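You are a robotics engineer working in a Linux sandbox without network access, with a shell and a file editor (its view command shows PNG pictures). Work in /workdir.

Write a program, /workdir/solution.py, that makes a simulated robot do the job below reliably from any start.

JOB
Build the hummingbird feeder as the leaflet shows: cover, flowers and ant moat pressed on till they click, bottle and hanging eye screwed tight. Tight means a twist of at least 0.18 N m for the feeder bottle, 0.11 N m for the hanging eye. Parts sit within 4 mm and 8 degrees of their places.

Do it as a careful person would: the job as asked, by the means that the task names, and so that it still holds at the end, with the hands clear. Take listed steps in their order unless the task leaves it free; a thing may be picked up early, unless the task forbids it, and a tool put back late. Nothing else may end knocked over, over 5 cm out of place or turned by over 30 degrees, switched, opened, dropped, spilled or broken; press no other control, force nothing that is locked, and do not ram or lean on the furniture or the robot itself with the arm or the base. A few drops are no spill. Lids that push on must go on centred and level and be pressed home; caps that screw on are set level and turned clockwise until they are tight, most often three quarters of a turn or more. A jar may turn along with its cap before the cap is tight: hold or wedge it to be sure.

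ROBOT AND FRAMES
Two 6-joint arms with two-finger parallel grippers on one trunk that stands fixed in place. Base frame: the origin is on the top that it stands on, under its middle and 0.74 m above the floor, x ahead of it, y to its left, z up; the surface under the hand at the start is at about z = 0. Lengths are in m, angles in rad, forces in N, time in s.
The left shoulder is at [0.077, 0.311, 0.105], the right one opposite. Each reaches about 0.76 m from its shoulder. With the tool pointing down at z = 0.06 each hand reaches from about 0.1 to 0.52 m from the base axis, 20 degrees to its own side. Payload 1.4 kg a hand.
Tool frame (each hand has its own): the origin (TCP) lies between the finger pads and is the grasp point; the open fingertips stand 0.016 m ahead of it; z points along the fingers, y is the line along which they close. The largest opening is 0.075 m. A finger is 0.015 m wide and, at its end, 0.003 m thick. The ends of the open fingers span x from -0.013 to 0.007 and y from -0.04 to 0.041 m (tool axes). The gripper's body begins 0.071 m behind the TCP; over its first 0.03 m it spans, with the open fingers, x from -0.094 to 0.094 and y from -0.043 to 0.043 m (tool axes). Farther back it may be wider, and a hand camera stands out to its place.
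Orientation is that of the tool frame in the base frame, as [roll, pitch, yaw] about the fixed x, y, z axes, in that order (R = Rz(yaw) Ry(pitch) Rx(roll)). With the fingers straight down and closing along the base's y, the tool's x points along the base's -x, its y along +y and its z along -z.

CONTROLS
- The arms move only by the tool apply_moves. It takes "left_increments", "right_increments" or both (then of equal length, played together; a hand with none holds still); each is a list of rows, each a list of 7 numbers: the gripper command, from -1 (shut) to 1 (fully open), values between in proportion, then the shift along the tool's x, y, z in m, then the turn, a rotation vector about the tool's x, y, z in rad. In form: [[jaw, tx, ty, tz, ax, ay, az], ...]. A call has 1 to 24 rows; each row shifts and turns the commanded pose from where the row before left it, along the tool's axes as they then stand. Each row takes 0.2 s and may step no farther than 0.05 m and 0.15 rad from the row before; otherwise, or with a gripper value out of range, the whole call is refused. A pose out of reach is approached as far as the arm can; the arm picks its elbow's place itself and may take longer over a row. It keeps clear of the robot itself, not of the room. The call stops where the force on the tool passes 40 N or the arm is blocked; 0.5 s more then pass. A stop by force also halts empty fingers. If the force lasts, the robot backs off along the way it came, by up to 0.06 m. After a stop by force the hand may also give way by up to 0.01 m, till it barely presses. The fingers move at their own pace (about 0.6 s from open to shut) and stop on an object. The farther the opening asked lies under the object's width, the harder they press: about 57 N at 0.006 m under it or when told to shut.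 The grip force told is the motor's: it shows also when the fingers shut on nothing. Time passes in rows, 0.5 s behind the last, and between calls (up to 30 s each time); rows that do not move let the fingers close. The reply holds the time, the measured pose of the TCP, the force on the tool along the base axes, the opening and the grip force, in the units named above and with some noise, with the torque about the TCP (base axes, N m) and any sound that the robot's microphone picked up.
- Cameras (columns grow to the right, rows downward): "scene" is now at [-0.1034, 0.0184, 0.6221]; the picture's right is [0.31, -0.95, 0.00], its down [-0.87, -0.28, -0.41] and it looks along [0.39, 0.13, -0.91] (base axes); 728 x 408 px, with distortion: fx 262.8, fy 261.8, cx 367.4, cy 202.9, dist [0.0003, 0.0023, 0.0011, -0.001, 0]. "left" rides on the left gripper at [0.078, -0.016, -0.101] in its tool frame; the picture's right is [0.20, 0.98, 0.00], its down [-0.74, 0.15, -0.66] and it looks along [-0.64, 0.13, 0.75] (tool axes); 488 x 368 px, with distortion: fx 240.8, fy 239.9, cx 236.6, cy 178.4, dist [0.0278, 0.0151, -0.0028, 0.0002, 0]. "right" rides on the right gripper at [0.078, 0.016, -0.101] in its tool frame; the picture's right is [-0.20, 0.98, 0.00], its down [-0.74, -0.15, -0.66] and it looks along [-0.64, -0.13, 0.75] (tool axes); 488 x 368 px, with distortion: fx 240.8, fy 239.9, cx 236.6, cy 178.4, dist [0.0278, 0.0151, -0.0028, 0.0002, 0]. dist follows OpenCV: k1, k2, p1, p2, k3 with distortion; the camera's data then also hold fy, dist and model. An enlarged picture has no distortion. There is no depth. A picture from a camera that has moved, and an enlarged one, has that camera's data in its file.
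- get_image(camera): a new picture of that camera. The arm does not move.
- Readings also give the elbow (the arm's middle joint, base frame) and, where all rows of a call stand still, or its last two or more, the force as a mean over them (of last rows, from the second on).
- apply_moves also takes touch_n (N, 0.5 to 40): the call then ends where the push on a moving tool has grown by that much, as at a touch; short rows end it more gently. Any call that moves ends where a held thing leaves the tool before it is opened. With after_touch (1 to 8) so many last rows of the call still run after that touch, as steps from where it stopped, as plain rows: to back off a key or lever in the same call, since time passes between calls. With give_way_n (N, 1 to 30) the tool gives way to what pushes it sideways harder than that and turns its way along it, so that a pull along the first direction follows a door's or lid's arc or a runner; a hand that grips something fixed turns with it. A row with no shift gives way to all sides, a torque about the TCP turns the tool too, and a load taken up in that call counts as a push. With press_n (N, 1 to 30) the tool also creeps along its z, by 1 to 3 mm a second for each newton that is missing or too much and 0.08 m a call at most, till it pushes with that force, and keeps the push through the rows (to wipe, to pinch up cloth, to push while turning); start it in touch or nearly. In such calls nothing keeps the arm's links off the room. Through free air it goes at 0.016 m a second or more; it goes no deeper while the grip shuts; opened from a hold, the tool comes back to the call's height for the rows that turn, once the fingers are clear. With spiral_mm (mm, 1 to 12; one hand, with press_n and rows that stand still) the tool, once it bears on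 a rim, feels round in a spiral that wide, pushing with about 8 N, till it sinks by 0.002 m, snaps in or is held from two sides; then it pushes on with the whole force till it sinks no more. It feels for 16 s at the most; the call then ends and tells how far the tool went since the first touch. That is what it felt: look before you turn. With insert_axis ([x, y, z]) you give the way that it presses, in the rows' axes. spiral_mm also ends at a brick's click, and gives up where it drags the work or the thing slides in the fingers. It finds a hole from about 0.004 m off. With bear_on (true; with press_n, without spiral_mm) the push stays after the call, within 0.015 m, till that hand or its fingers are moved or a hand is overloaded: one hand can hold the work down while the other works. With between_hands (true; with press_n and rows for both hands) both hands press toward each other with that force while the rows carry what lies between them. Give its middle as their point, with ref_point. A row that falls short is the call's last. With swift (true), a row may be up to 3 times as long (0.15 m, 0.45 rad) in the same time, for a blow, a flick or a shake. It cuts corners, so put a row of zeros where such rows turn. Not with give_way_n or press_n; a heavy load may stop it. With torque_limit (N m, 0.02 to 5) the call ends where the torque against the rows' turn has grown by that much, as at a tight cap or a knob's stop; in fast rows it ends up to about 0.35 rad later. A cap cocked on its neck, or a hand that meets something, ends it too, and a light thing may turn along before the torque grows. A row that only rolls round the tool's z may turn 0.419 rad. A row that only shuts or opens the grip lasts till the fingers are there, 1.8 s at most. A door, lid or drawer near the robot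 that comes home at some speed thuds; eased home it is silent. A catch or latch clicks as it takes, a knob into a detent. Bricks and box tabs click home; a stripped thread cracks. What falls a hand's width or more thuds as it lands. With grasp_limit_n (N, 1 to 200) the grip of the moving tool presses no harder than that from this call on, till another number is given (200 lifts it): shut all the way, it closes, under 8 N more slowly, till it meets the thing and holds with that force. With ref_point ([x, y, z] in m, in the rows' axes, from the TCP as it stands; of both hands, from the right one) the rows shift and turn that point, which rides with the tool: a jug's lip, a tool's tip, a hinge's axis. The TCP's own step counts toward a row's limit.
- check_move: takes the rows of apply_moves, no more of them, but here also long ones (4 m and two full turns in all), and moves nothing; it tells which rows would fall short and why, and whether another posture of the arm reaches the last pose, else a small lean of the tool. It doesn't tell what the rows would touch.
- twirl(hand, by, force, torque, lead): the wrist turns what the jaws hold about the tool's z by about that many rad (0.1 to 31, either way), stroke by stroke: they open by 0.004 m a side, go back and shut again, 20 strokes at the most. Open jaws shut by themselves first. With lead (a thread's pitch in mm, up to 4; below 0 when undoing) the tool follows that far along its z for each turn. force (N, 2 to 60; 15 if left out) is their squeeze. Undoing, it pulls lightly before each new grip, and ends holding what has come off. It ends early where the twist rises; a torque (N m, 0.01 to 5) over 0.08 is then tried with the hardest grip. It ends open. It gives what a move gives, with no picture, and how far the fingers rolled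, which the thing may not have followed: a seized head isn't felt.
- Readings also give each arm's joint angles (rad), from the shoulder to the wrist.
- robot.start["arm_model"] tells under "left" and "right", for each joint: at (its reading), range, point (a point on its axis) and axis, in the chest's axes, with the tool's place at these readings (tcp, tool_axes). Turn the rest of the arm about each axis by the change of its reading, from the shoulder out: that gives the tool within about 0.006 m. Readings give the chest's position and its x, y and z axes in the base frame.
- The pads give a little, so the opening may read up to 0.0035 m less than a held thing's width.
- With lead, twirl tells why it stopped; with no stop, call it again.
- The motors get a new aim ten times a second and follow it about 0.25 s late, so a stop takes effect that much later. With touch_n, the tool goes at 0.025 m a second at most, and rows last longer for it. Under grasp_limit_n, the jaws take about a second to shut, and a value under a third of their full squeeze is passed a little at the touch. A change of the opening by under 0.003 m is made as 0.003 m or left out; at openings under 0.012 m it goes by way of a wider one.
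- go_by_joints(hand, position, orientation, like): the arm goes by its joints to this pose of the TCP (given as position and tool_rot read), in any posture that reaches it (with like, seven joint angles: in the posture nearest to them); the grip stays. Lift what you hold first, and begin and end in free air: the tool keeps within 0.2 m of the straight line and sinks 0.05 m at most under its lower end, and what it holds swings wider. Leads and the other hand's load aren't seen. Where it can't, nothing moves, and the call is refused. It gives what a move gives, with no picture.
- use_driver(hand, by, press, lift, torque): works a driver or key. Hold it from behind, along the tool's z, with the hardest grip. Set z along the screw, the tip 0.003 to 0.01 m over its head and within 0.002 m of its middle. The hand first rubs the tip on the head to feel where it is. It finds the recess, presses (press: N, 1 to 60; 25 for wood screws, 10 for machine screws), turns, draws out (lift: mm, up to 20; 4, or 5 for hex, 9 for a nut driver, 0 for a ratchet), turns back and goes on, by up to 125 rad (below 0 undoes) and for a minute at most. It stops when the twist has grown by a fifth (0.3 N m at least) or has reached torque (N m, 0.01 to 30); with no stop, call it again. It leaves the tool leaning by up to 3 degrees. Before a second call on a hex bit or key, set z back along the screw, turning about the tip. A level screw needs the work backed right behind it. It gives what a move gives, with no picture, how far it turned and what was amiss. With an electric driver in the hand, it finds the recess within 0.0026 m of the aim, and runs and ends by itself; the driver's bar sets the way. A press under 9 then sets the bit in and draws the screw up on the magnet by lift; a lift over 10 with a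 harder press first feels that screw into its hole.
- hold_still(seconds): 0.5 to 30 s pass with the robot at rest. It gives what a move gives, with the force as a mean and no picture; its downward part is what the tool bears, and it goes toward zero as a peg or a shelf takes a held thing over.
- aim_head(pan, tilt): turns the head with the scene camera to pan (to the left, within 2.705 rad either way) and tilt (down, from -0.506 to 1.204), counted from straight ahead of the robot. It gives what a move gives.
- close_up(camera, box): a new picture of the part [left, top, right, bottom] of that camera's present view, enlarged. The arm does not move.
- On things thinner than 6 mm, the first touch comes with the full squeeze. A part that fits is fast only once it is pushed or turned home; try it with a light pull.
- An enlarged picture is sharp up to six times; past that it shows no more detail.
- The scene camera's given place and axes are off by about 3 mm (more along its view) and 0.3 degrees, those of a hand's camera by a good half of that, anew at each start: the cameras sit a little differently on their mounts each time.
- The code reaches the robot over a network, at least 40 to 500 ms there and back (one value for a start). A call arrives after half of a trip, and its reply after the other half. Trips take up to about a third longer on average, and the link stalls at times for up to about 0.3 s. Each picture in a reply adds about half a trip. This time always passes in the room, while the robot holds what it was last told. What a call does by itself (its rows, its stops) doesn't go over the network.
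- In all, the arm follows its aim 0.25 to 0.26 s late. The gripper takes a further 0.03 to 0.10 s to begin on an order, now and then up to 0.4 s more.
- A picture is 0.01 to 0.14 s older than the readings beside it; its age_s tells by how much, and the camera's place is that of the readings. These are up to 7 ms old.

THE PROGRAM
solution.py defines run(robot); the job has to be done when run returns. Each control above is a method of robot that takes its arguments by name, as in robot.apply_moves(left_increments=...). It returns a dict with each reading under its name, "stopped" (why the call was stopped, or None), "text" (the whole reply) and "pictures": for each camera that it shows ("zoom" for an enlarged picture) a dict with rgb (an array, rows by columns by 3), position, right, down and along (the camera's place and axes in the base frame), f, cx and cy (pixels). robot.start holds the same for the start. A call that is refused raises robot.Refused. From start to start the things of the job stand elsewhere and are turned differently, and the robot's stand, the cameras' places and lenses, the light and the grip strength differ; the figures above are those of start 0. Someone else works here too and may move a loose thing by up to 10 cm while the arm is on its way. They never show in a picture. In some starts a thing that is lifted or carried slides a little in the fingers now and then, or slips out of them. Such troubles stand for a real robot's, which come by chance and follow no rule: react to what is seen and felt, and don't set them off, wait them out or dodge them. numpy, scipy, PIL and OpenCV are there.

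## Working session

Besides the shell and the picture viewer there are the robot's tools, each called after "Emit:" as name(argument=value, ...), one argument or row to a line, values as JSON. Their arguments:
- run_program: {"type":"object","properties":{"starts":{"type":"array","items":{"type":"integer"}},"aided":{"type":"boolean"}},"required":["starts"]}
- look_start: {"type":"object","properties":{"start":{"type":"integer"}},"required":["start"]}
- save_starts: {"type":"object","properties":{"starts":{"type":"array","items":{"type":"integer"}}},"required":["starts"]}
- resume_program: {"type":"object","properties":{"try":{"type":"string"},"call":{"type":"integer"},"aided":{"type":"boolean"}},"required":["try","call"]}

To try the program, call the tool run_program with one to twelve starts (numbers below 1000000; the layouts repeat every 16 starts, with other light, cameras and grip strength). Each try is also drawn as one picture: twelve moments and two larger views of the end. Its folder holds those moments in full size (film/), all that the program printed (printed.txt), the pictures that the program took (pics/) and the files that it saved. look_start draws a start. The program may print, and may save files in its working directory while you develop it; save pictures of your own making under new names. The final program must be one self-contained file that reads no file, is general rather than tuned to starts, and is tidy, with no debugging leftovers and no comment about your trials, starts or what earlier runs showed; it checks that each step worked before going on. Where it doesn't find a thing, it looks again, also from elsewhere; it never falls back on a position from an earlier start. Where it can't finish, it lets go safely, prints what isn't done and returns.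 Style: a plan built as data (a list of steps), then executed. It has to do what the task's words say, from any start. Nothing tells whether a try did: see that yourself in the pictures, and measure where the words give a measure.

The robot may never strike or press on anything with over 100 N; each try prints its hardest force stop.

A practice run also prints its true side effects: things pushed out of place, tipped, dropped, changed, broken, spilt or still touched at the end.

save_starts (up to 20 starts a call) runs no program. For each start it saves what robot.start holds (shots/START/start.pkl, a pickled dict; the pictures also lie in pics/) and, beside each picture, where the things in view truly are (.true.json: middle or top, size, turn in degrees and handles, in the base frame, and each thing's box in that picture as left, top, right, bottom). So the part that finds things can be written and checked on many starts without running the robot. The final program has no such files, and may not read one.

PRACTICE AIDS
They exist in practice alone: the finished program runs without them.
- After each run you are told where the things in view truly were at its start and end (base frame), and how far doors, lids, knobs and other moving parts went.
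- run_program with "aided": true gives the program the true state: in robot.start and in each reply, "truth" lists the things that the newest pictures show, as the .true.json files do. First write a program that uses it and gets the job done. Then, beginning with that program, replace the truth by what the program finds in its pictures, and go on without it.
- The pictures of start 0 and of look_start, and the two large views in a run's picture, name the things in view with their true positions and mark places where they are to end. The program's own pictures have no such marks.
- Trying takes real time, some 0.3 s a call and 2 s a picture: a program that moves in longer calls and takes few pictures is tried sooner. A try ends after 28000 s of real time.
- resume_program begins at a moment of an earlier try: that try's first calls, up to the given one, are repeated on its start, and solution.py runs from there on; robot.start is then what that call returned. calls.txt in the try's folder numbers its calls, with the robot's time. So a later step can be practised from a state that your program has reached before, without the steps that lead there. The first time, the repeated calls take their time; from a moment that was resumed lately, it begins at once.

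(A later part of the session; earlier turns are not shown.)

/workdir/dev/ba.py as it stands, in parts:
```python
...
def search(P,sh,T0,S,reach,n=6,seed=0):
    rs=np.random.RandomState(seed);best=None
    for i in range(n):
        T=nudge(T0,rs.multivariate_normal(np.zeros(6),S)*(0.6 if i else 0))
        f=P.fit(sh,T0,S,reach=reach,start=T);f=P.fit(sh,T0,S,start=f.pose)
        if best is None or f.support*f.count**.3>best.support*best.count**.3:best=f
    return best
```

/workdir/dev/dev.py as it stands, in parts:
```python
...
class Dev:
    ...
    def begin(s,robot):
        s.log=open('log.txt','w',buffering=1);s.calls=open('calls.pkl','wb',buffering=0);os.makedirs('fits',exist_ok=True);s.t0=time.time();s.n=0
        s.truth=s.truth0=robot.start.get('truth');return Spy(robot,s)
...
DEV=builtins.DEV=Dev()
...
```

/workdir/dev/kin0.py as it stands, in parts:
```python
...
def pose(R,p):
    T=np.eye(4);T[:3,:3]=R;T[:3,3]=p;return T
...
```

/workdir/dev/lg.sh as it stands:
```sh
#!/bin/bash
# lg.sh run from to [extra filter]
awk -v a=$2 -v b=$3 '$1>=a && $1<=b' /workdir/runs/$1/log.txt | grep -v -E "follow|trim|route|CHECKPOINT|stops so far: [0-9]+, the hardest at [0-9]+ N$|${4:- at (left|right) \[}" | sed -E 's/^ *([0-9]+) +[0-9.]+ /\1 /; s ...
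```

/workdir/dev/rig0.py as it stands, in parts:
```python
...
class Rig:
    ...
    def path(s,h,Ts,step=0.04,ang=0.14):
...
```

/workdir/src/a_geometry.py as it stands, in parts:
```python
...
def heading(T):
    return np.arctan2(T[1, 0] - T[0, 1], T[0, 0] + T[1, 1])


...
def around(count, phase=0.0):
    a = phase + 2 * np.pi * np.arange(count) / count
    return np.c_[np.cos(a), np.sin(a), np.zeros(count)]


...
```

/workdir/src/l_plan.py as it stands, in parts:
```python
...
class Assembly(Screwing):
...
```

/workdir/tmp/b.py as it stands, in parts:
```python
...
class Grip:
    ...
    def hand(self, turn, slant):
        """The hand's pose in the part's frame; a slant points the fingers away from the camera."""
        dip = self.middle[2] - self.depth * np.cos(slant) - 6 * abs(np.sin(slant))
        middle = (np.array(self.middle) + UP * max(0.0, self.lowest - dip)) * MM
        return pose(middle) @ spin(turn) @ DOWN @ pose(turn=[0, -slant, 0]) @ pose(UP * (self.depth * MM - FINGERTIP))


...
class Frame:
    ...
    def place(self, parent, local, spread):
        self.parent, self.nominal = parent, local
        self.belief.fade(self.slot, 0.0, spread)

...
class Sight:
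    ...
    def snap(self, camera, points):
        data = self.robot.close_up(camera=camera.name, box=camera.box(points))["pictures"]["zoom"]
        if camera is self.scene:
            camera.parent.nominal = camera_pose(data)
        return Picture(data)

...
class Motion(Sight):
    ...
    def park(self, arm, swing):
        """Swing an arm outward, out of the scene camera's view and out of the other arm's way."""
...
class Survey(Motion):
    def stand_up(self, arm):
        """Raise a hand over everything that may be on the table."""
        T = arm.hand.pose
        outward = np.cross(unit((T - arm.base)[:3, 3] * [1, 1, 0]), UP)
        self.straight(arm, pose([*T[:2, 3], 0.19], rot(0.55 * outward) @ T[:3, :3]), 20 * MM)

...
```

```bash
cd /workdir && cat tmp/lf.py; echo ------; cat tmp/lf2.py; echo -----; ls runs/035_start79 runs/035_start79/pics | head -40; head -30 runs/035_start79/calls.txt; W=150 bash dev/lg.sh 035_start79 0 60
```

```text
import sys;sys.path.insert(0,'/workdir/dev')
from dev import *
from l_plan import *
import json,glob
ims=[]
for s in (2,6,13,14):
    st=pickle.load(open(f'shots/{s}/start.pkl','rb'));d=st['pictures']['scene'];C=camera_pose(d)
    J=json.load(open(f'shots/{s}/pics/000_scene.true.json'));J=J if isinstance(J,list) else J['things']
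    l=[t for t in J if 'leaflet' in t['name']][0]
    T=pose([*l['centre'][:2],0])@spin(l['yaw']*DEG)
    P=Picture(d);im=cv2.resize(P.rgb[:,:,::-1],None,fx=3,fy=3,interpolation=cv2.INTER_CUBIC)
    pts=np.array([(x,y,z) for x in(-.21,0,.21) for y,z in((-.0965,0),(0.04,.265),(0.0965,0))])
    for p in P.project(apply(inv(C)@T,pts)): cv2.circle(im,tuple(int(v) for v in (p+.5)*3),4,(0,255,255),1)
    c=P.project(apply(inv(C)@T,[0,0,.13]))*3;x=int(np.clip(c[0]-420,0,im.shape[1]-840));ims.append(im[:520,x:x+840])
cv2.imwrite('tmp/m.png',cv2.resize(np.vstack([np.hstack(ims[:2]),np.hstack(ims[2:])]),None,fx=.8,fy=.8,interpolation=cv2.INTER_AREA))
------
import sys;sys.path.insert(0,'/workdir/dev')
from dev import *
from l_plan import *
import json,glob
ims=[]
for s in (2,14,3):
    st=pickle.load(open(f'shots/{s}/start.pkl','rb'));d=st['pictures']['scene'];C=camera_pose(d)
    J=json.load(open(f'shots/{s}/pics/000_scene.true.json'));J=J if isinstance(J,list) else J['things']
    l=[t for t in J if 'leaflet' in t['name']][0]
    T=pose([*l['centre'][:2],0])@spin(l['yaw']*DEG)@pose([0,-.0965,0],[62.75*DEG,0,0])
    P=Picture(d);u,v=np.meshgrid(np.arange(-230,230),np.arange(320,-20,-1))
    im=P.sample(P.rgb[:,:,::-1].copy(),P.project(apply(inv(C)@T,np.dstack([u,v,0*u])*MM)))
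    g=im.astype(float).mean(2)
    rows=np.median(g[:,200:430],1);cols=np.median(g[60:220],0)
    f=lambda p,o,k:[int(o+k*i) for i in range(8,len(p)-8) if p[i]==p[i-7:i+8].min() and min(p[i-7:i].max(),p[i:i+8].max())-p[i]>3]
    print(s,'rows',f(rows,320,-1),'cols',f(cols,-230,1),'low',f(np.median(g[235:305],0),-230,1))
    ims.append(im)
cv2.imwrite('tmp/m.png',np.hstack(ims))
-----
runs/035_start79:
calls.pkl
calls.txt
cp_bottle0.pkl
cp_cal.pkl
cp_cover0.pkl
cp_fail1102.pkl
cp_fail1153.pkl
cp_fail1195.pkl
cp_fail1214.pkl
cp_fail1281.pkl
cp_fail1321.pkl
cp_fail585.pkl
cp_fail696.pkl
cp_fail775.pkl
cp_flower0.pkl
cp_flower1.pkl
cp_flower2.pkl
cp_flower3.pkl
cp_moat0.pkl
cp_perch0.pkl
cp_perch1.pkl
cp_perch2.pkl
cp_perch3.pkl
cp_ring0.pkl
cp_valve0.pkl
film.png
fits
log.txt
printed.txt
solution.py
1 2.6 s apply_moves
2 5.3 s apply_moves
3 5.5 s close_up
4 5.8 s close_up
5 7.1 s close_up
6 7.4 s close_up
7 7.6 s close_up
8 9.6 s close_up
9 9.9 s close_up
10 10.5 s close_up
11 12.7 s close_up
12 13.1 s close_up
13 14.2 s close_up
14 16.3 s close_up
15 16.5 s close_up
16 17.2 s close_up
17 23.1 s apply_moves
18 24.6 s apply_moves
19 25.8 s aim_head
20 26.0 s close_up
21 26.2 s close_up
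22 26.5 s close_up
23 26.9 s close_up
24 28.0 s close_up
25 28.7 s close_up
26 29.4 s close_up
27 30.5 s close_up
28 31.5 s close_up
29 32.2 s close_up
30 34.6 s close_up
15 recognise scene dish False [380.0 185.0 20.0] [8.5 7.0 6.9]
15 .look scene dish sup 0.85 1375 sur 0 d [0.0 0.0 0.0] [0.0 0.0 0.0] at [381.3 185.9 6.0] 0.08
16 recognise scene cover False [165.0 22.5 14.0] [8.8 8.0 8.0]
16 .look scene cover sup 0.88 1005 sur 0 d [0.0 0.0 0.0] [0.0 0.0 0.0] at [162.8 22.2 0.0] 0.04
21 .look scene cover sup 0.88 1145 sur 0 d [-0.1 -0.1 -0.6] [-0.0 -0.0 -0.0] at [162.5 22.1 0.1] 0.04
22 .look scene dish sup 0.87 1602 sur 0 d [-0.1 -0.1 0.2] [-0.0 -0.0 -0.0] at [381.1 186.0 5.9] 0.07
35 recognise scene moat False [85.0 -85.0 16.5] [9.4]
35 .look scene moat sup 0.94 692 sur 0 d [0.0 0.0 0.0] [0.0 0.0 0.0] at [84.8 -85.2 -0.1] 0.06
36 recognise scene valve False [90.0 -90.0 9.0] []
37 recognise scene valve False [195.0 200.0 9.0] [9.4]
37 .look scene valve sup 0.94 513 sur 0 d [0.0 0.0 0.0] [0.0 0.0 0.0] at [194.2 198.4 0.0] 0.01
38 recognise scene bottle False [602.5 450.0 58.6] [9.5]
38 .look scene bottle sup 0.95 598 sur 0 d [0.0 0.0 0.0] [0.0 0.0 0.0] at [600.0 447.6 4.1] 0.07
39 recognise scene perch False [235.0 -192.5 4.8] [9.8 9.8]
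40 recognise scene perch False [245.0 95.0 4.8] [9.7 9.7]
41 recognise scene perch False [335.0 40.0 4.8] [9.8 9.8 9.8]
42 recognise scene perch False [187.5 -105.0 4.8] [9.7 9.7]
42 .look scene perch sup 0.98 221 sur 0 d [0.0 0.0 0.0] [0.0 0.0 0.0] at [240.1 -207.8 -0.0] 0.25
42 .look scene perch sup 0.98 207 sur 0 d [0.0 0.0 0.0] [0.0 0.0 0.0] at [348.7 29.6 -0.0] 0.22
42 .look scene perch sup 0.97 174 sur 0 d [0.0 0.0 0.0] [0.0 0.0 0.0] at [202.4 -114.8 -0.0] 0.28
42 .look scene perch sup 0.97 149 sur 0 d [0.0 0.0 0.0] [0.0 0.0 0.0] at [254.2 82.3 0.0] 0.22
43 recognise scene flower False [562.5 517.5 15.2] [9.0 9.0 8.9]
44 recognise scene flower False [457.5 390.0 15.2] [8.6 8.5 8.6]
45 recognise scene flower False [492.5 432.5 15.2] [9.1 9.1 9.1]
46 recognise scene flower False [527.5 475.0 15.2] [8.7 8.6 8.6]
46 .look scene flower sup 0.91 109 sur 0 d [0.0 0.0 0.0] [0.0 0.0 0.0] at [491.3 433.4 6.0] 0.06
46 .look scene flower sup 0.90 101 sur 0 d [0.0 0.0 0.0] [0.0 0.0 0.0] at [561.5 518.3 6.0] 0.03
46 .look scene flower sup 0.87 107 sur 0 d [0.0 0.0 0.0] [0.0 0.0 0.0] at [526.5 476.0 6.0] 0.06
46 .look scene flower sup 0.86 106 sur 0 d [0.0 0.0 0.0] [0.0 0.0 0.0] at [456.1 390.9 6.0] 0.04
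47 recognise scene ring False [527.5 360.0 23.0] [9.6]
47 .look scene ring sup 0.96 185 sur 0 d [0.0 0.0 0.0] [0.0 0.0 0.0] at [528.0 360.2 21.0] 0.07
48 recognise scene eye False [565.0 405.0 24.5] [8.8 8.8 6.1]
48 .look scene eye sup 0.88 135 sur 0 d [0.0 0.0 0.0] [0.0 0.0 0.0] at [566.0 406.1 4.0] 0.05
48 missing []
50 fingers right 0.96 [3.9 -0.9 0.9 -2.7 -4.3 1.6]
51 .look right cover sup 0.90 790 sur 0 d [-4.8 2.5 -0.6] [-0.1 -0.8 -0.9] at [162.5 22.2 0.1] 0.05
53 fingers right 0.98 [4.0 -1.0 0.9 -3.6 -4.6 0.9]
54 .look right cover sup 0.95 918 sur 2 d [3.3 -2.9 -0.7] [0.4 0.2 1.0] at [162.5 22.2 0.1] 0.06
56 fingers right 0.99 [4.0 -1.0 1.0 -3.2 -5.2 1.0]
57 .look right cover sup 0.96 821 sur 3 d [-2.8 1.6 2.9] [-0.3 -0.2 -0.3] at [162.5 22.2 0.1] 0.06
60 fingers right 0.99 [4.0 -1.0 1.0 -3.4 -5.4 0.9]ls: cannot access 'runs/035_start79/pics': No such file or directory
```

View /workdir/start0/pics/000_scene.png

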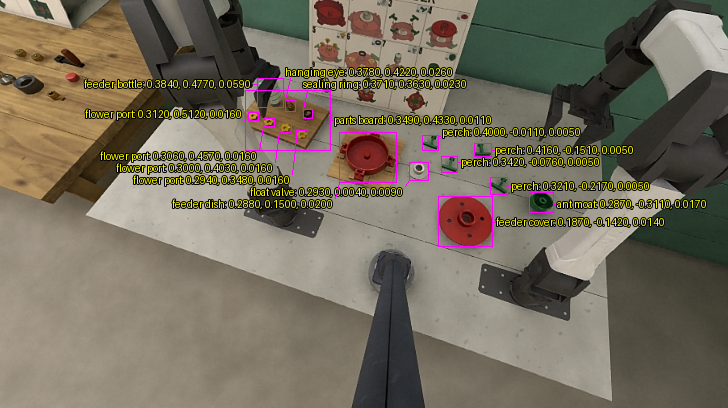

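```bash
cd /workdir && cat > solution.py <<'EOF'
import sys;sys.path.insert(0,'/workdir/dev')
from dev import *
from l_plan import *
def run(robot):
    robot=DEV.begin(robot);w=Assembly(robot)
    for arm in w.arms: w.stand_up(arm)
    w.search(w.scene,("dish","cover"),PATCHES)
    swings,pan,tilt=LOOKOUTS[0]
    for arm,swing in sorted(zip(w.arms,swings),key=lambda item:abs(item[0].hand.pose[1,3])): w.park(arm,swing)
    robot.aim_head(pan=pan,tilt=tilt);w.snap(w.scene,np.array(PATCHES))
    w.search(w.scene,("dish","cover"),PATCHES)
    dish,cover=w.all("dish")[0],w.all("cover")[0]
    ways=around(4,heading(dish.pose));ways=ways[np.argsort(np.abs(ways@(dish.centre-cover.centre)))[:2]]
    back=max(ways,key=lambda way:way@dish.centre);place=(dish.centre+back*0.255)*[1,1,0]
    out=[]
    for k in range(2):
        if k: robot.aim_head(pan=float(np.arctan2(place[1],place[0]+0.1)),tilt=0.7);w.snap(w.scene,np.array(PATCHES))
        P=w.snap(w.scene,np.vstack([place+around(8)*[.3,.3,0]*s+UP*z for s,z in((1,0),(1,.27))]))
        out.append(dict(png=cv2.imencode('.png',P.rgb)[1],f=P.f,middle=P.middle,campose=w.scene.pose))
    r=robot.get_image(camera='scene')
    pickle.dump(dict(pics=out,truth=r.get('truth'),dish=dish.pose,cover=cover.pose,back=back,place=place),open('leaflet.pkl','wb'))
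EOF
```

```text
(no output)
```

Emit:
run_program(
  starts=[48,49,50,51,52,53,54,55],
  aided=true,
)

```text
start 48: the program ran to its end; ended at 26 s after 25 calls; force stops 0; side effects: none; picture: runs/036_start48/film.png
truly, at the start (base frame, m): float valve middle [0.293, 0.004, 0.009], turned -90.0 degrees; perch middle [0.4, -0.011, 0.005], turned 173.0 degrees; perch middle [0.342, -0.076, 0.005], turned 175.0 degrees; perch middle [0.416, -0.151, 0.005], turned -162.0 degrees; perch middle [0.321, -0.217, 0.005], turned 159.0 degrees; sealing ring middle [0.371, 0.363, 0.023], turned -96.0 degrees; feeder cover middle [0.187, -0.142, 0.014], turned -113.0 degrees; flower port middle [0.312, 0.512, 0.016], turned -96.0 degrees; flower port middle [0.306, 0.457, 0.016], turned -96.0 degrees; flower port middle [0.3, 0.403, 0.016], turned -96.0 degrees; flower port middle [0.294, 0.348, 0.016], turned -96.0 degrees; feeder bottle middle [0.384, 0.477, 0.059], turned -96.0 degrees; ant moat middle [0.287, -0.311, 0.017], turned -99.0 degrees; hanging eye middle [0.378, 0.422, 0.026], turned -96.0 degrees; parts board middle [0.349, 0.433, 0.011], turned -96.0 degrees; feeder dish middle [0.288, 0.15, 0.02], turned -90.0 degrees
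truly, at the end (base frame, m): float valve middle [0.293, 0.004, 0.009], turned -90.0 degrees; perch middle [0.4, -0.011, 0.005], turned 173.0 degrees; perch middle [0.342, -0.076, 0.005], turned 175.0 degrees; perch middle [0.416, -0.151, 0.005], turned -162.0 degrees; perch middle [0.321, -0.217, 0.005], turned 159.0 degrees; sealing ring middle [0.371, 0.363, 0.023], turned -96.0 degrees; feeder cover middle [0.187, -0.142, 0.014], turned -113.0 degrees; flower port middle [0.312, 0.512, 0.016], turned -96.0 degrees; flower port middle [0.306, 0.457, 0.016], turned -96.0 degrees; flower port middle [0.3, 0.403, 0.016], turned -96.0 degrees; flower port middle [0.294, 0.348, 0.016], turned -96.0 degrees; feeder bottle middle [0.384, 0.477, 0.059], turned -96.0 degrees; ant moat middle [0.287, -0.311, 0.017], turned -99.0 degrees; hanging eye middle [0.378, 0.422, 0.026], turned -96.0 degrees

start 49: the program ran to its end; ended at 26 s after 26 calls; force stops 0; side effects: none; picture: runs/036_start49/film.png
truly, at the start (base frame, m): float valve middle [0.146, 0.224, 0.009], turned -91.0 degrees; perch middle [0.218, 0.104, 0.005], turned -164.0 degrees; perch middle [0.296, -0.05, 0.005], turned 167.0 degrees; perch middle [0.433, 0.039, 0.005], turned 149.0 degrees; perch middle [0.332, -0.174, 0.005], turned 170.0 degrees; feeder cover middle [0.152, -0.047, 0.014], turned -66.0 degrees; flower port middle [0.225, 0.605, 0.016], turned -91.0 degrees; flower port middle [0.224, 0.55, 0.016], turned -91.0 degrees; flower port middle [0.223, 0.495, 0.016], turned -91.0 degrees; feeder bottle middle [0.3, 0.576, 0.059], turned -91.0 degrees; ant moat middle [0.184, -0.195, 0.017], turned -102.0 degrees; hanging eye middle [0.299, 0.521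, 0.026], turned -91.0 degrees; leaflet middle [0.543, 0.352, 0.133], turned -93.0 degrees; feeder dish middle [0.288, 0.25, 0.02], turned -90.0 degrees; parts board middle [0.269, 0.529, 0.011], turned -91.0 degrees
truly, at the end (base frame, m): float valve middle [0.146, 0.224, 0.009], turned -91.0 degrees; perch middle [0.218, 0.104, 0.005], turned -164.0 degrees; perch middle [0.296, -0.05, 0.005], turned 167.0 degrees; perch middle [0.433, 0.039, 0.005], turned 149.0 degrees; perch middle [0.332, -0.174, 0.005], turned 170.0 degrees; sealing ring middle [0.298, 0.461, 0.023], turned -91.0 degrees; feeder cover middle [0.152, -0.047, 0.014], turned -66.0 degrees; flower port middle [0.225, 0.605, 0.016], turned -91.0 degrees; flower port middle [0.224, 0.55, 0.016], turned -91.0 degrees; flower port middle [0.223, 0.495, 0.016], turned -91.0 degrees; flower port middle [0.222, 0.44, 0.016], turned -91.0 degrees; feeder bottle middle [0.3, 0.576, 0.059], turned -91.0 degrees; ant moat middle [0.184, -0.195, 0.017], turned -102.0 degrees; hanging eye middle [0.299, 0.521, 0.026], turned -91.0 degrees; parts board middle [0.269, 0.529, 0.011], turned -91.0 degrees

start 50: the program ran to its end; ended at 33 s after 26 calls; force stops 0; side effects: none; picture: runs/036_start50/film.png
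truly, at the start (base frame, m): float valve middle [0.133, 0.013, 0.009], turned -113.0 degrees; perch middle [0.298, 0.009, 0.005], turned 179.0 degrees; perch middle [0.36, -0.103, 0.005], turned -165.0 degrees; perch middle [0.306, -0.181, 0.005], turned -167.0 degrees; perch middle [0.496, -0.162, 0.005], turned -180.0 degrees; sealing ring middle [0.271, 0.393, 0.023], turned -77.0 degrees; feeder cover middle [0.169, -0.135, 0.014], turned -86.0 degrees; flower port middle [0.166, 0.514, 0.016], turned -77.0 degrees; flower port middle [0.178, 0.46, 0.016], turned -77.0 degrees; flower port middle [0.203, 0.353, 0.016], turned -77.0 degrees; feeder bottle middle [0.245, 0.504, 0.059], turned -77.0 degrees; ant moat middle [0.237, -0.29, 0.017], turned -74.0 degrees; feeder dish middle [0.288, 0.15, 0.02], turned -90.0 degrees; parts board middle [0.226, 0.451, 0.011], turned -77.0 degrees; leaflet middle [0.569, 0.097, 0.133], turned -84.0 degrees
truly, at the end (base frame, m): float valve middle [0.133, 0.013, 0.009], turned -113.0 degrees; perch middle [0.298, 0.009, 0.005], turned 179.0 degrees; perch middle [0.36, -0.103, 0.005], turned -165.0 degrees; perch middle [0.306, -0.181, 0.005], turned -167.0 degrees; perch middle [0.496, -0.162, 0.005], turned -180.0 degrees; sealing ring middle [0.271, 0.393, 0.023], turned -77.0 degrees; feeder cover middle [0.169, -0.135, 0.014], turned -86.0 degrees; flower port middle [0.166, 0.514, 0.016], turned -77.0 degrees; flower port middle [0.178, 0.46, 0.016], turned -77.0 degrees; flower port middle [0.19, 0.407, 0.016], turned -77.0 degrees; flower port middle [0.203, 0.353, 0.016], turned -77.0 degrees; feeder bottle middle [0.245, 0.504, 0.059], turned -77.0 degrees; ant moat middle [0.237, -0.29, 0.017], turned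 -74.0 degrees; hanging eye middle [0.257, 0.451, 0.026], turned -77.0 degrees; parts board middle [0.226, 0.451, 0.011], turned -77.0 degrees

start 51: the program ran to its end; ended at 27 s after 25 calls; force stops 0; side effects: none; picture: runs/036_start51/film.png
truly, at the start (base frame, m): float valve middle [0.174, -0.024, 0.009], turned -91.0 degrees; perch middle [0.285, -0.018, 0.005], turned 172.0 degrees; perch middle [0.426, -0.033, 0.005], turned -159.0 degrees; perch middle [0.321, -0.116, 0.005], turned 180.0 degrees; perch middle [0.364, -0.256, 0.005], turned -171.0 degrees; sealing ring middle [0.265, 0.335, 0.023], turned -78.0 degrees; feeder cover middle [0.171, -0.151, 0.014], turned -100.0 degrees; flower port middle [0.185, 0.351, 0.016], turned -78.0 degrees; flower port middle [0.196, 0.297, 0.016], turned -78.0 degrees; feeder bottle middle [0.242, 0.447, 0.059], turned -78.0 degrees; ant moat middle [0.237, -0.309, 0.017], turned -66.0 degrees; hanging eye middle [0.253, 0.393, 0.026], turned -78.0 degrees; parts board middle [0.222, 0.394, 0.011], turned -78.0 degrees; feeder dish middle [0.288, 0.15, 0.02], turned -90.0 degrees; leaflet middle [0.554, 0.248, 0.133], turned -89.0 degrees
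truly, at the end (base frame, m): float valve middle [0.174, -0.024, 0.009], turned -91.0 degrees; perch middle [0.285, -0.018, 0.005], turned 172.0 degrees; perch middle [0.426, -0.033, 0.005], turned -159.0 degrees; perch middle [0.321, -0.116, 0.005], turned 180.0 degrees; perch middle [0.364, -0.256, 0.005], turned -171.0 degrees; sealing ring middle [0.265, 0.335, 0.023], turned -78.0 degrees; feeder cover middle [0.171, -0.151, 0.014], turned -100.0 degrees; flower port middle [0.163, 0.458, 0.016], turned -78.0 degrees; flower port middle [0.174, 0.404, 0.016], turned -78.0 degrees; flower port middle [0.185, 0.351, 0.016], turned -78.0 degrees; flower port middle [0.196, 0.297, 0.016], turned -78.0 degrees; feeder bottle middle [0.242, 0.447, 0.059], turned -78.0 degrees; ant moat middle [0.237, -0.309, 0.017], turned -66.0 degrees; hanging eye middle [0.253, 0.393, 0.026], turned -78.0 degrees; parts board middle [0.222, 0.394, 0.011], turned -78.0 degrees

start 52: the program ran to its end; ended at 37 s after 25 calls; force stops 0; side effects: none; picture: runs/036_start52/film.png
truly, at the start (base frame, m): float valve middle [0.287, 0.006, 0.009], turned -102.0 degrees; perch middle [0.379, -0.011, 0.005], turned 172.0 degrees; perch middle [0.358, -0.088, 0.005], turned 154.0 degrees; perch middle [0.482, -0.181, 0.005], turned 170.0 degrees; perch middle [0.331, -0.297, 0.005], turned 172.0 degrees; sealing ring middle [0.412, 0.378, 0.023], turned -85.0 degrees; feeder cover middle [0.181, -0.151, 0.014], turned -80.0 degrees; flower port middle [0.324, 0.512, 0.016], turned -85.0 degrees; flower port middle [0.329, 0.458, 0.016], turned -85.0 degrees; flower port middle [0.334, 0.403, 0.016], turned -85.0 degrees; flower port middle [0.339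, 0.348, 0.016], turned -85.0 degrees; feeder bottle middle [0.401, 0.492, 0.059], turned -85.0 degrees; ant moat middle [0.235, -0.291, 0.017], turned -114.0 degrees; hanging eye middle [0.406, 0.437, 0.026], turned -85.0 degrees; parts board middle [0.375, 0.442, 0.011], turned -85.0 degrees; feeder dish middle [0.288, 0.15, 0.02], turned -90.0 degrees
truly, at the end (base frame, m): float valve middle [0.287, 0.006, 0.009], turned -102.0 degrees; perch middle [0.379, -0.011, 0.005], turned 172.0 degrees; perch middle [0.358, -0.088, 0.005], turned 154.0 degrees; perch middle [0.482, -0.181, 0.005], turned 170.0 degrees; perch middle [0.331, -0.297, 0.005], turned 172.0 degrees; sealing ring middle [0.412, 0.378, 0.023], turned -85.0 degrees; feeder cover middle [0.181, -0.151, 0.014], turned -80.0 degrees; flower port middle [0.324, 0.512, 0.016], turned -85.0 degrees; flower port middle [0.329, 0.458, 0.016], turned -85.0 degrees; flower port middle [0.334, 0.403, 0.016], turned -85.0 degrees; flower port middle [0.339, 0.348, 0.016], turned -85.0 degrees; feeder bottle middle [0.401, 0.492, 0.059], turned -85.0 degrees; ant moat middle [0.235, -0.291, 0.017], turned -114.0 degrees; hanging eye middle [0.406, 0.437, 0.026], turned -85.0 degrees

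start 53: the program ran to its end; ended at 34 s after 26 calls; force stops 0; side effects: none; picture: runs/036_start53/film.png
truly, at the start (base frame, m): float valve middle [0.158, -0.006, 0.009], turned -92.0 degrees; perch middle [0.324, -0.003, 0.005], turned -150.0 degrees; perch middle [0.452, -0.111, 0.005], turned -150.0 degrees; perch middle [0.32, -0.156, 0.005], turned 162.0 degrees; perch middle [0.454, -0.261, 0.005], turned 161.0 degrees; sealing ring middle [0.395, 0.32, 0.023], turned -93.0 degrees; feeder cover middle [0.196, -0.148, 0.014], turned -75.0 degrees; flower port middle [0.327, 0.465, 0.016], turned -93.0 degrees; flower port middle [0.324, 0.411, 0.016], turned -93.0 degrees; flower port middle [0.322, 0.356, 0.016], turned -93.0 degrees; flower port middle [0.319, 0.301, 0.016], turned -93.0 degrees; feeder bottle middle [0.401, 0.434, 0.059], turned -93.0 degrees; ant moat middle [0.232, -0.309, 0.017], turned -98.0 degrees; hanging eye middle [0.398, 0.38, 0.026], turned -93.0 degrees; parts board middle [0.368, 0.388, 0.011], turned -93.0 degrees; feeder dish middle [0.288, 0.15, 0.02], turned -90.0 degrees
truly, at the end (base frame, m): float valve middle [0.158, -0.006, 0.009], turned -92.0 degrees; perch middle [0.324, -0.003, 0.005], turned -150.0 degrees; perch middle [0.452, -0.111, 0.005], turned -150.0 degrees; perch middle [0.32, -0.156, 0.005], turned 162.0 degrees; perch middle [0.454, -0.261, 0.005], turned 161.0 degrees; sealing ring middle [0.395, 0.32, 0.023], turned -93.0 degrees; feeder cover middle [0.196, -0.148, 0.014], turned -75.0 degrees; flower port middle [0.327, 0.465, 0.016], turned -93.0 degrees; flower port middle [0.324, 0.411, 0.016], turned -93.0 degrees; flower port middle [0.322,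 0.356, 0.016], turned -93.0 degrees; flower port middle [0.319, 0.301, 0.016], turned -93.0 degrees; feeder bottle middle [0.401, 0.434, 0.059], turned -93.0 degrees; ant moat middle [0.232, -0.309, 0.017], turned -98.0 degrees; hanging eye middle [0.398, 0.38, 0.026], turned -93.0 degrees

start 54: the program ran to its end; ended at 30 s after 26 calls; force stops 0; side effects: none; picture: runs/036_start54/film.png
truly, at the start (base frame, m): float valve middle [0.152, 0.062, 0.009], turned -68.0 degrees; perch middle [0.34, -0.036, 0.005], turned -156.0 degrees; perch middle [0.326, -0.109, 0.005], turned -178.0 degrees; perch middle [0.388, -0.189, 0.005], turned -153.0 degrees; perch middle [0.357, -0.267, 0.005], turned 156.0 degrees; sealing ring middle [0.322, 0.374, 0.023], turned -60.0 degrees; feeder cover middle [0.18, -0.143, 0.014], turned -108.0 degrees; flower port middle [0.186, 0.46, 0.016], turned -60.0 degrees; flower port middle [0.241, 0.365, 0.016], turned -60.0 degrees; flower port middle [0.268, 0.317, 0.016], turned -60.0 degrees; feeder bottle middle [0.264, 0.474, 0.059], turned -60.0 degrees; ant moat middle [0.275, -0.319, 0.017], turned -122.0 degrees; hanging eye middle [0.292, 0.426, 0.026], turned -60.0 degrees; leaflet middle [0.534, 0.157, 0.133], turned -87.0 degrees; feeder dish middle [0.288, 0.15, 0.02], turned -90.0 degrees; parts board middle [0.262, 0.417, 0.011], turned -60.0 degrees
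truly, at the end (base frame, m): float valve middle [0.152, 0.062, 0.009], turned -68.0 degrees; perch middle [0.34, -0.036, 0.005], turned -156.0 degrees; perch middle [0.326, -0.109, 0.005], turned -178.0 degrees; perch middle [0.388, -0.189, 0.005], turned -153.0 degrees; perch middle [0.357, -0.267, 0.005], turned 156.0 degrees; sealing ring middle [0.322, 0.374, 0.023], turned -60.0 degrees; feeder cover middle [0.18, -0.143, 0.014], turned -108.0 degrees; flower port middle [0.186, 0.46, 0.016], turned -60.0 degrees; flower port middle [0.213, 0.412, 0.016], turned -60.0 degrees; flower port middle [0.241, 0.365, 0.016], turned -60.0 degrees; flower port middle [0.268, 0.317, 0.016], turned -60.0 degrees; feeder bottle middle [0.264, 0.474, 0.059], turned -60.0 degrees; ant moat middle [0.275, -0.319, 0.017], turned -122.0 degrees; hanging eye middle [0.292, 0.426, 0.026], turned -60.0 degrees; parts board middle [0.262, 0.417, 0.011], turned -60.0 degrees

start 55: the program ran to its end; ended at 30 s after 26 calls; force stops 0; side effects: none; picture: runs/036_start55/film.png
truly, at the start (base frame, m): float valve middle [0.084, 0.066, 0.009], turned -103.0 degrees; perch middle [0.357, -0.022, 0.005], turned -173.0 degrees; perch middle [0.222, 0.009, 0.005], turned 172.0 degrees; perch middle [0.352, -0.131, 0.005], turned 163.0 degrees; perch middle [0.472, -0.145, 0.005], turned -166.0 degrees; sealing ring middle [0.291, 0.348, 0.023], turned -105.0 degrees; feeder cover middle [0.195, -0.13, 0.014], turned -101.0 degrees; flower port middle [0.255, 0.504, 0.016], turned -105.0 degrees; flower port middle [0.241, 0.451, 0.016], turned -105.0 degrees; flower port middle [0.227, 0.398, 0.016], turned -105.0 degrees; flower port middle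 [0.212, 0.345, 0.016], turned -105.0 degrees; feeder bottle middle [0.32, 0.458, 0.059], turned -105.0 degrees; ant moat middle [0.218, -0.27, 0.017], turned -85.0 degrees; hanging eye middle [0.306, 0.405, 0.026], turned -105.0 degrees; parts board middle [0.279, 0.42, 0.011], turned -105.0 degrees; feeder dish middle [0.288, 0.15, 0.02], turned -90.0 degrees
truly, at the end (base frame, m): float valve middle [0.084, 0.066, 0.009], turned -103.0 degrees; perch middle [0.357, -0.022, 0.005], turned -173.0 degrees; perch middle [0.222, 0.009, 0.005], turned 172.0 degrees; perch middle [0.352, -0.131, 0.005], turned 163.0 degrees; perch middle [0.472, -0.145, 0.005], turned -166.0 degrees; sealing ring middle [0.291, 0.348, 0.023], turned -105.0 degrees; feeder cover middle [0.195, -0.13, 0.014], turned -101.0 degrees; flower port middle [0.255, 0.504, 0.016], turned -105.0 degrees; flower port middle [0.241, 0.451, 0.016], turned -105.0 degrees; flower port middle [0.227, 0.398, 0.016], turned -105.0 degrees; flower port middle [0.212, 0.345, 0.016], turned -105.0 degrees; feeder bottle middle [0.32, 0.458, 0.059], turned -105.0 degrees; ant moat middle [0.218, -0.27, 0.017], turned -85.0 degrees; hanging eye middle [0.306, 0.405, 0.026], turned -105.0 degrees; parts board middle [0.279, 0.42, 0.011], turned -105.0 degrees
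```

Emit:
run_program(
  starts=[56,57,58,59,60,61,62,63],
  aided=true,
)

```text
start 56: the program ran to its end; ended at 25 s after 25 calls; force stops 0; side effects: none; picture: runs/037_start56/film.png
truly, at the start (base frame, m): float valve middle [0.221, -0.026, 0.009], turned -87.0 degrees; perch middle [0.321, 0.001, 0.005], turned -140.0 degrees; perch middle [0.393, -0.029, 0.005], turned -171.0 degrees; perch middle [0.381, -0.122, 0.005], turned 178.0 degrees; perch middle [0.444, -0.252, 0.005], turned 158.0 degrees; sealing ring middle [0.389, 0.385, 0.023], turned -80.0 degrees; feeder cover middle [0.236, -0.153, 0.014], turned -104.0 degrees; flower port middle [0.292, 0.512, 0.016], turned -80.0 degrees; flower port middle [0.301, 0.458, 0.016], turned -80.0 degrees; flower port middle [0.31, 0.403, 0.016], turned -80.0 degrees; flower port middle [0.319, 0.349, 0.016], turned -80.0 degrees; feeder bottle middle [0.37, 0.497, 0.059], turned -80.0 degrees; ant moat middle [0.248, -0.283, 0.017], turned -92.0 degrees; hanging eye middle [0.379, 0.443, 0.026], turned -80.0 degrees; parts board middle [0.348, 0.446, 0.011], turned -80.0 degrees; feeder dish middle [0.288, 0.15, 0.02], turned -90.0 degrees
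truly, at the end (base frame, m): float valve middle [0.221, -0.026, 0.009], turned -87.0 degrees; perch middle [0.321, 0.001, 0.005], turned -140.0 degrees; perch middle [0.393, -0.029, 0.005], turned -171.0 degrees; perch middle [0.381, -0.122, 0.005], turned 178.0 degrees; perch middle [0.444, -0.252, 0.005], turned 158.0 degrees; sealing ring middle [0.389, 0.385, 0.023], turned -80.0 degrees; feeder cover middle [0.236, -0.153, 0.014], turned -104.0 degrees; flower port middle [0.292, 0.512, 0.016], turned -80.0 degrees; flower port middle [0.301, 0.458, 0.016], turned -80.0 degrees; flower port middle [0.31, 0.403, 0.016], turned -80.0 degrees; flower port middle [0.319, 0.349, 0.016], turned -80.0 degrees; feeder bottle middle [0.37, 0.497, 0.059], turned -80.0 degrees; ant moat middle [0.248, -0.283, 0.017], turned -92.0 degrees; hanging eye middle [0.379, 0.443, 0.026], turned -80.0 degrees; leaflet middle [0.546, 0.064, 0.133], turned -95.0 degrees

start 57: the program ran to its end; ended at 28 s after 25 calls; force stops 0; side effects: none; picture: runs/037_start57/film.png
truly, at the start (base frame, m): float valve middle [0.234, -0.001, 0.009], turned -82.0 degrees; perch middle [0.308, -0.017, 0.005], turned -170.0 degrees; perch middle [0.431, -0.052, 0.005], turned 146.0 degrees; perch middle [0.438, -0.166, 0.005], turned 163.0 degrees; perch middle [0.433, -0.276, 0.005], turned 154.0 degrees; sealing ring middle [0.4, 0.386, 0.023], turned -56.0 degrees; feeder cover middle [0.231, -0.156, 0.014], turned -82.0 degrees; flower port middle [0.258, 0.462, 0.016], turned -56.0 degrees; flower port middle [0.289, 0.417, 0.016], turned -56.0 degrees; flower port middle [0.32, 0.371, 0.016], turned -56.0 degrees; flower port middle [0.35, 0.325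, 0.016], turned -56.0 degrees; feeder bottle middle [0.336, 0.481, 0.059], turned -56.0 degrees; ant moat middle [0.249, -0.281, 0.017], turned -70.0 degrees; hanging eye middle [0.367, 0.435, 0.026], turned -56.0 degrees; parts board middle [0.337, 0.425, 0.011], turned -56.0 degrees; feeder dish middle [0.288, 0.15, 0.02], turned -90.0 degrees
truly, at the end (base frame, m): float valve middle [0.234, -0.001, 0.009], turned -82.0 degrees; perch middle [0.308, -0.017, 0.005], turned -170.0 degrees; perch middle [0.431, -0.052, 0.005], turned 146.0 degrees; perch middle [0.438, -0.166, 0.005], turned 163.0 degrees; perch middle [0.433, -0.276, 0.005], turned 154.0 degrees; sealing ring middle [0.4, 0.386, 0.023], turned -56.0 degrees; feeder cover middle [0.231, -0.156, 0.014], turned -82.0 degrees; flower port middle [0.258, 0.462, 0.016], turned -56.0 degrees; flower port middle [0.289, 0.417, 0.016], turned -56.0 degrees; flower port middle [0.32, 0.371, 0.016], turned -56.0 degrees; flower port middle [0.35, 0.325, 0.016], turned -56.0 degrees; feeder bottle middle [0.336, 0.481, 0.059], turned -56.0 degrees; ant moat middle [0.249, -0.281, 0.017], turned -70.0 degrees; hanging eye middle [0.367, 0.435, 0.026], turned -56.0 degrees

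start 58: the program ran to its end; ended at 37 s after 26 calls; force stops 0; side effects: none; picture: runs/037_start58/film.png
truly, at the start (base frame, m): float valve middle [0.09, 0.072, 0.009], turned -121.0 degrees; perch middle [0.263, -0.009, 0.005], turned 148.0 degrees; perch middle [0.421, -0.113, 0.005], turned 177.0 degrees; perch middle [0.343, -0.19, 0.005], turned -166.0 degrees; perch middle [0.455, -0.205, 0.005], turned -173.0 degrees; sealing ring middle [0.406, 0.317, 0.023], turned -95.0 degrees; feeder cover middle [0.176, -0.136, 0.014], turned -98.0 degrees; flower port middle [0.343, 0.465, 0.016], turned -95.0 degrees; flower port middle [0.338, 0.41, 0.016], turned -95.0 degrees; flower port middle [0.334, 0.356, 0.016], turned -95.0 degrees; flower port middle [0.329, 0.301, 0.016], turned -95.0 degrees; feeder bottle middle [0.415, 0.431, 0.059], turned -95.0 degrees; ant moat middle [0.266, -0.278, 0.017], turned -90.0 degrees; hanging eye middle [0.411, 0.377, 0.026], turned -95.0 degrees; parts board middle [0.382, 0.387, 0.011], turned -95.0 degrees; feeder dish middle [0.288, 0.15, 0.02], turned -90.0 degrees
truly, at the end (base frame, m): float valve middle [0.09, 0.072, 0.009], turned -121.0 degrees; perch middle [0.263, -0.009, 0.005], turned 148.0 degrees; perch middle [0.421, -0.113, 0.005], turned 177.0 degrees; perch middle [0.343, -0.19, 0.005], turned -166.0 degrees; perch middle [0.455, -0.205, 0.005], turned -173.0 degrees; sealing ring middle [0.406, 0.317, 0.023], turned -95.0 degrees; feeder cover middle [0.176, -0.136, 0.014], turned -98.0 degrees; flower port middle [0.343, 0.465, 0.016], turned -95.0 degrees; flower port middle [0.338, 0.41, 0.016], turned -95.0 degrees; flower port middle [0.334, 0.356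, 0.016], turned -95.0 degrees; flower port middle [0.329, 0.301, 0.016], turned -95.0 degrees; feeder bottle middle [0.415, 0.431, 0.059], turned -95.0 degrees; ant moat middle [0.266, -0.278, 0.017], turned -90.0 degrees; hanging eye middle [0.411, 0.377, 0.026], turned -95.0 degrees

start 59: the program ran to its end; ended at 27 s after 25 calls; force stops 0; side effects: none; picture: runs/037_start59/film.png
truly, at the start (base frame, m): float valve middle [0.201, -0.005, 0.009], turned -90.0 degrees; perch middle [0.371, -0.029, 0.005], turned 168.0 degrees; perch middle [0.3, 0.008, 0.005], turned 146.0 degrees; perch middle [0.393, -0.127, 0.005], turned 163.0 degrees; perch middle [0.382, -0.262, 0.005], turned -144.0 degrees; sealing ring middle [0.287, 0.353, 0.023], turned -71.0 degrees; feeder cover middle [0.163, -0.125, 0.014], turned -94.0 degrees; flower port middle [0.188, 0.411, 0.016], turned -71.0 degrees; flower port middle [0.206, 0.359, 0.016], turned -71.0 degrees; flower port middle [0.224, 0.307, 0.016], turned -71.0 degrees; feeder bottle middle [0.25, 0.461, 0.059], turned -71.0 degrees; ant moat middle [0.222, -0.272, 0.017], turned -79.0 degrees; hanging eye middle [0.268, 0.409, 0.026], turned -71.0 degrees; parts board middle [0.237, 0.406, 0.011], turned -71.0 degrees; leaflet middle [0.5, 0.268, 0.133], turned -81.0 degrees; feeder dish middle [0.238, 0.15, 0.02], turned -90.0 degrees
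truly, at the end (base frame, m): float valve middle [0.201, -0.005, 0.009], turned -90.0 degrees; perch middle [0.371, -0.029, 0.005], turned 168.0 degrees; perch middle [0.3, 0.008, 0.005], turned 146.0 degrees; perch middle [0.393, -0.127, 0.005], turned 163.0 degrees; perch middle [0.382, -0.262, 0.005], turned -144.0 degrees; sealing ring middle [0.287, 0.353, 0.023], turned -71.0 degrees; feeder cover middle [0.163, -0.125, 0.014], turned -94.0 degrees; flower port middle [0.17, 0.463, 0.016], turned -71.0 degrees; flower port middle [0.188, 0.411, 0.016], turned -71.0 degrees; flower port middle [0.206, 0.359, 0.016], turned -71.0 degrees; flower port middle [0.224, 0.307, 0.016], turned -71.0 degrees; feeder bottle middle [0.25, 0.461, 0.059], turned -71.0 degrees; ant moat middle [0.222, -0.272, 0.017], turned -79.0 degrees; hanging eye middle [0.268, 0.409, 0.026], turned -71.0 degrees; parts board middle [0.237, 0.406, 0.011], turned -71.0 degrees

start 60: the program ran to its end; ended at 32 s after 26 calls; force stops 0; side effects: none; picture: runs/037_start60/film.png
truly, at the start (base frame, m): float valve middle [0.118, 0.009, 0.009], turned -56.0 degrees; perch middle [0.336, 0.007, 0.005], turned -137.0 degrees; perch middle [0.364, -0.073, 0.005], turned -162.0 degrees; perch middle [0.412, -0.162, 0.005], turned -158.0 degrees; perch middle [0.323, -0.28, 0.005], turned -168.0 degrees; sealing ring middle [0.399, 0.315, 0.023], turned -92.0 degrees; feeder cover middle [0.222, -0.136, 0.014], turned -76.0 degrees; flower port middle [0.33, 0.46, 0.016], turned -92.0 degrees; flower port middle [0.327, 0.405, 0.016], turned -92.0 degrees; flower port middle [0.325, 0.35, 0.016], turned -92.0 degrees; flower port middle [0.323, 0.295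, 0.016], turned -92.0 degrees; feeder bottle middle [0.403, 0.43, 0.059], turned -92.0 degrees; ant moat middle [0.237, -0.289, 0.017], turned -89.0 degrees; hanging eye middle [0.401, 0.375, 0.026], turned -92.0 degrees; parts board middle [0.372, 0.383, 0.011], turned -92.0 degrees; feeder dish middle [0.288, 0.15, 0.02], turned -90.0 degrees
truly, at the end (base frame, m): float valve middle [0.118, 0.009, 0.009], turned -56.0 degrees; perch middle [0.336, 0.007, 0.005], turned -137.0 degrees; perch middle [0.364, -0.073, 0.005], turned -162.0 degrees; perch middle [0.412, -0.162, 0.005], turned -158.0 degrees; perch middle [0.323, -0.28, 0.005], turned -168.0 degrees; sealing ring middle [0.399, 0.315, 0.023], turned -92.0 degrees; feeder cover middle [0.222, -0.136, 0.014], turned -76.0 degrees; flower port middle [0.33, 0.46, 0.016], turned -92.0 degrees; flower port middle [0.327, 0.405, 0.016], turned -92.0 degrees; flower port middle [0.325, 0.35, 0.016], turned -92.0 degrees; flower port middle [0.323, 0.295, 0.016], turned -92.0 degrees; feeder bottle middle [0.403, 0.43, 0.059], turned -92.0 degrees; ant moat middle [0.237, -0.289, 0.017], turned -89.0 degrees; hanging eye middle [0.401, 0.375, 0.026], turned -92.0 degrees

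start 61: the program ran to its end; ended at 28 s after 26 calls; force stops 0; side effects: none; picture: runs/037_start61/film.png
truly, at the start (base frame, m): float valve middle [0.077, 0.116, 0.009], turned -52.0 degrees; perch middle [0.347, -0.002, 0.005], turned 175.0 degrees; perch middle [0.412, -0.094, 0.005], turned 149.0 degrees; perch middle [0.435, -0.197, 0.005], turned 156.0 degrees; perch middle [0.365, -0.208, 0.005], turned -159.0 degrees; sealing ring middle [0.312, 0.323, 0.023], turned -101.0 degrees; feeder cover middle [0.227, -0.145, 0.014], turned -69.0 degrees; flower port middle [0.245, 0.368, 0.016], turned -101.0 degrees; flower port middle [0.234, 0.314, 0.016], turned -101.0 degrees; feeder bottle middle [0.334, 0.435, 0.059], turned -101.0 degrees; ant moat middle [0.264, -0.318, 0.017], turned -63.0 degrees; hanging eye middle [0.323, 0.381, 0.026], turned -101.0 degrees; leaflet middle [0.533, 0.17, 0.133], turned -96.0 degrees; parts board middle [0.295, 0.394, 0.011], turned -101.0 degrees; feeder dish middle [0.288, 0.15, 0.02], turned -90.0 degrees
truly, at the end (base frame, m): float valve middle [0.077, 0.116, 0.009], turned -52.0 degrees; perch middle [0.347, -0.002, 0.005], turned 175.0 degrees; perch middle [0.412, -0.094, 0.005], turned 149.0 degrees; perch middle [0.435, -0.197, 0.005], turned 156.0 degrees; perch middle [0.365, -0.208, 0.005], turned -159.0 degrees; sealing ring middle [0.312, 0.323, 0.023], turned -101.0 degrees; feeder cover middle [0.227, -0.145, 0.014], turned -69.0 degrees; flower port middle [0.265, 0.476, 0.016], turned -101.0 degrees; flower port middle [0.255, 0.422, 0.016], turned -101.0 degrees; flower port middle [0.245, 0.368, 0.016], turned -101.0 degrees; flower port middle [0.234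, 0.314, 0.016], turned -101.0 degrees; feeder bottle middle [0.334, 0.435, 0.059], turned -101.0 degrees; ant moat middle [0.264, -0.318, 0.017], turned -63.0 degrees; hanging eye middle [0.323, 0.381, 0.026], turned -101.0 degrees

start 62: the program ran to its end; ended at 30 s after 26 calls; force stops 0; side effects: none; picture: runs/037_start62/film.png
truly, at the start (base frame, m): float valve middle [0.097, 0.092, 0.009], turned -97.0 degrees; perch middle [0.292, 0.004, 0.005], turned 149.0 degrees; perch middle [0.283, -0.094, 0.005], turned 153.0 degrees; perch middle [0.377, -0.171, 0.005], turned -153.0 degrees; perch middle [0.45, -0.233, 0.005], turned 152.0 degrees; sealing ring middle [0.298, 0.342, 0.023], turned -68.0 degrees; feeder cover middle [0.142, -0.132, 0.014], turned -100.0 degrees; flower port middle [0.176, 0.446, 0.016], turned -68.0 degrees; flower port middle [0.217, 0.344, 0.016], turned -68.0 degrees; flower port middle [0.237, 0.293, 0.016], turned -68.0 degrees; ant moat middle [0.287, -0.314, 0.017], turned -112.0 degrees; hanging eye middle [0.276, 0.398, 0.026], turned -68.0 degrees; feeder dish middle [0.288, 0.15, 0.02], turned -90.0 degrees; parts board middle [0.245, 0.394, 0.011], turned -68.0 degrees; leaflet middle [0.521, 0.115, 0.133], turned -88.0 degrees
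truly, at the end (base frame, m): float valve middle [0.097, 0.092, 0.009], turned -97.0 degrees; perch middle [0.292, 0.004, 0.005], turned 149.0 degrees; perch middle [0.283, -0.094, 0.005], turned 153.0 degrees; perch middle [0.377, -0.171, 0.005], turned -153.0 degrees; perch middle [0.45, -0.233, 0.005], turned 152.0 degrees; sealing ring middle [0.298, 0.342, 0.023], turned -68.0 degrees; feeder cover middle [0.142, -0.132, 0.014], turned -100.0 degrees; flower port middle [0.176, 0.446, 0.016], turned -68.0 degrees; flower port middle [0.196, 0.395, 0.016], turned -68.0 degrees; flower port middle [0.217, 0.344, 0.016], turned -68.0 degrees; flower port middle [0.237, 0.293, 0.016], turned -68.0 degrees; feeder bottle middle [0.256, 0.449, 0.059], turned -68.0 degrees; ant moat middle [0.287, -0.314, 0.017], turned -112.0 degrees; hanging eye middle [0.276, 0.398, 0.026], turned -68.0 degrees; parts board middle [0.245, 0.394, 0.011], turned -68.0 degrees

start 63: the program ran to its end; ended at 33 s after 25 calls; force stops 0; side effects: none; picture: runs/037_start63/film.png
truly, at the start (base frame, m): float valve middle [0.194, 0.198, 0.009], turned -113.0 degrees; perch middle [0.334, 0.039, 0.005], turned 142.0 degrees; perch middle [0.243, 0.095, 0.005], turned 130.0 degrees; perch middle [0.187, -0.105, 0.005], turned 144.0 degrees; perch middle [0.233, -0.192, 0.005], turned 107.0 degrees; sealing ring middle [0.528, 0.358, 0.023], turned -130.0 degrees; feeder cover middle [0.161, 0.023, 0.014], turned -135.0 degrees; flower port middle [0.561, 0.516, 0.016], turned -130.0 degrees; flower port middle [0.526, 0.473, 0.016], turned -130.0 degrees; flower port middle [0.491, 0.431, 0.016], turned -130.0 degrees; flower port middle [0.455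, 0.389, 0.016], turned -130.0 degrees; feeder bottle middle [0.601, 0.446, 0.059], turned -130.0 degrees; ant moat middle [0.083, -0.084, 0.017], turned -96.0 degrees; hanging eye middle [0.566, 0.404, 0.026], turned -130.0 degrees; feeder dish middle [0.38, 0.185, 0.02], turned -135.0 degrees; parts board middle [0.548, 0.429, 0.011], turned -130.0 degrees
truly, at the end (base frame, m): float valve middle [0.194, 0.198, 0.009], turned -113.0 degrees; perch middle [0.334, 0.039, 0.005], turned 142.0 degrees; perch middle [0.243, 0.095, 0.005], turned 130.0 degrees; perch middle [0.187, -0.105, 0.005], turned 144.0 degrees; perch middle [0.233, -0.192, 0.005], turned 107.0 degrees; sealing ring middle [0.528, 0.358, 0.023], turned -130.0 degrees; feeder cover middle [0.161, 0.023, 0.014], turned -135.0 degrees; flower port middle [0.561, 0.516, 0.016], turned -130.0 degrees; flower port middle [0.526, 0.473, 0.016], turned -130.0 degrees; flower port middle [0.491, 0.431, 0.016], turned -130.0 degrees; flower port middle [0.455, 0.389, 0.016], turned -130.0 degrees; feeder bottle middle [0.601, 0.446, 0.059], turned -130.0 degrees; hanging eye middle [0.566, 0.404, 0.026], turned -130.0 degrees; leaflet middle [0.511, -0.002, 0.133], turned -132.0 degrees
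```

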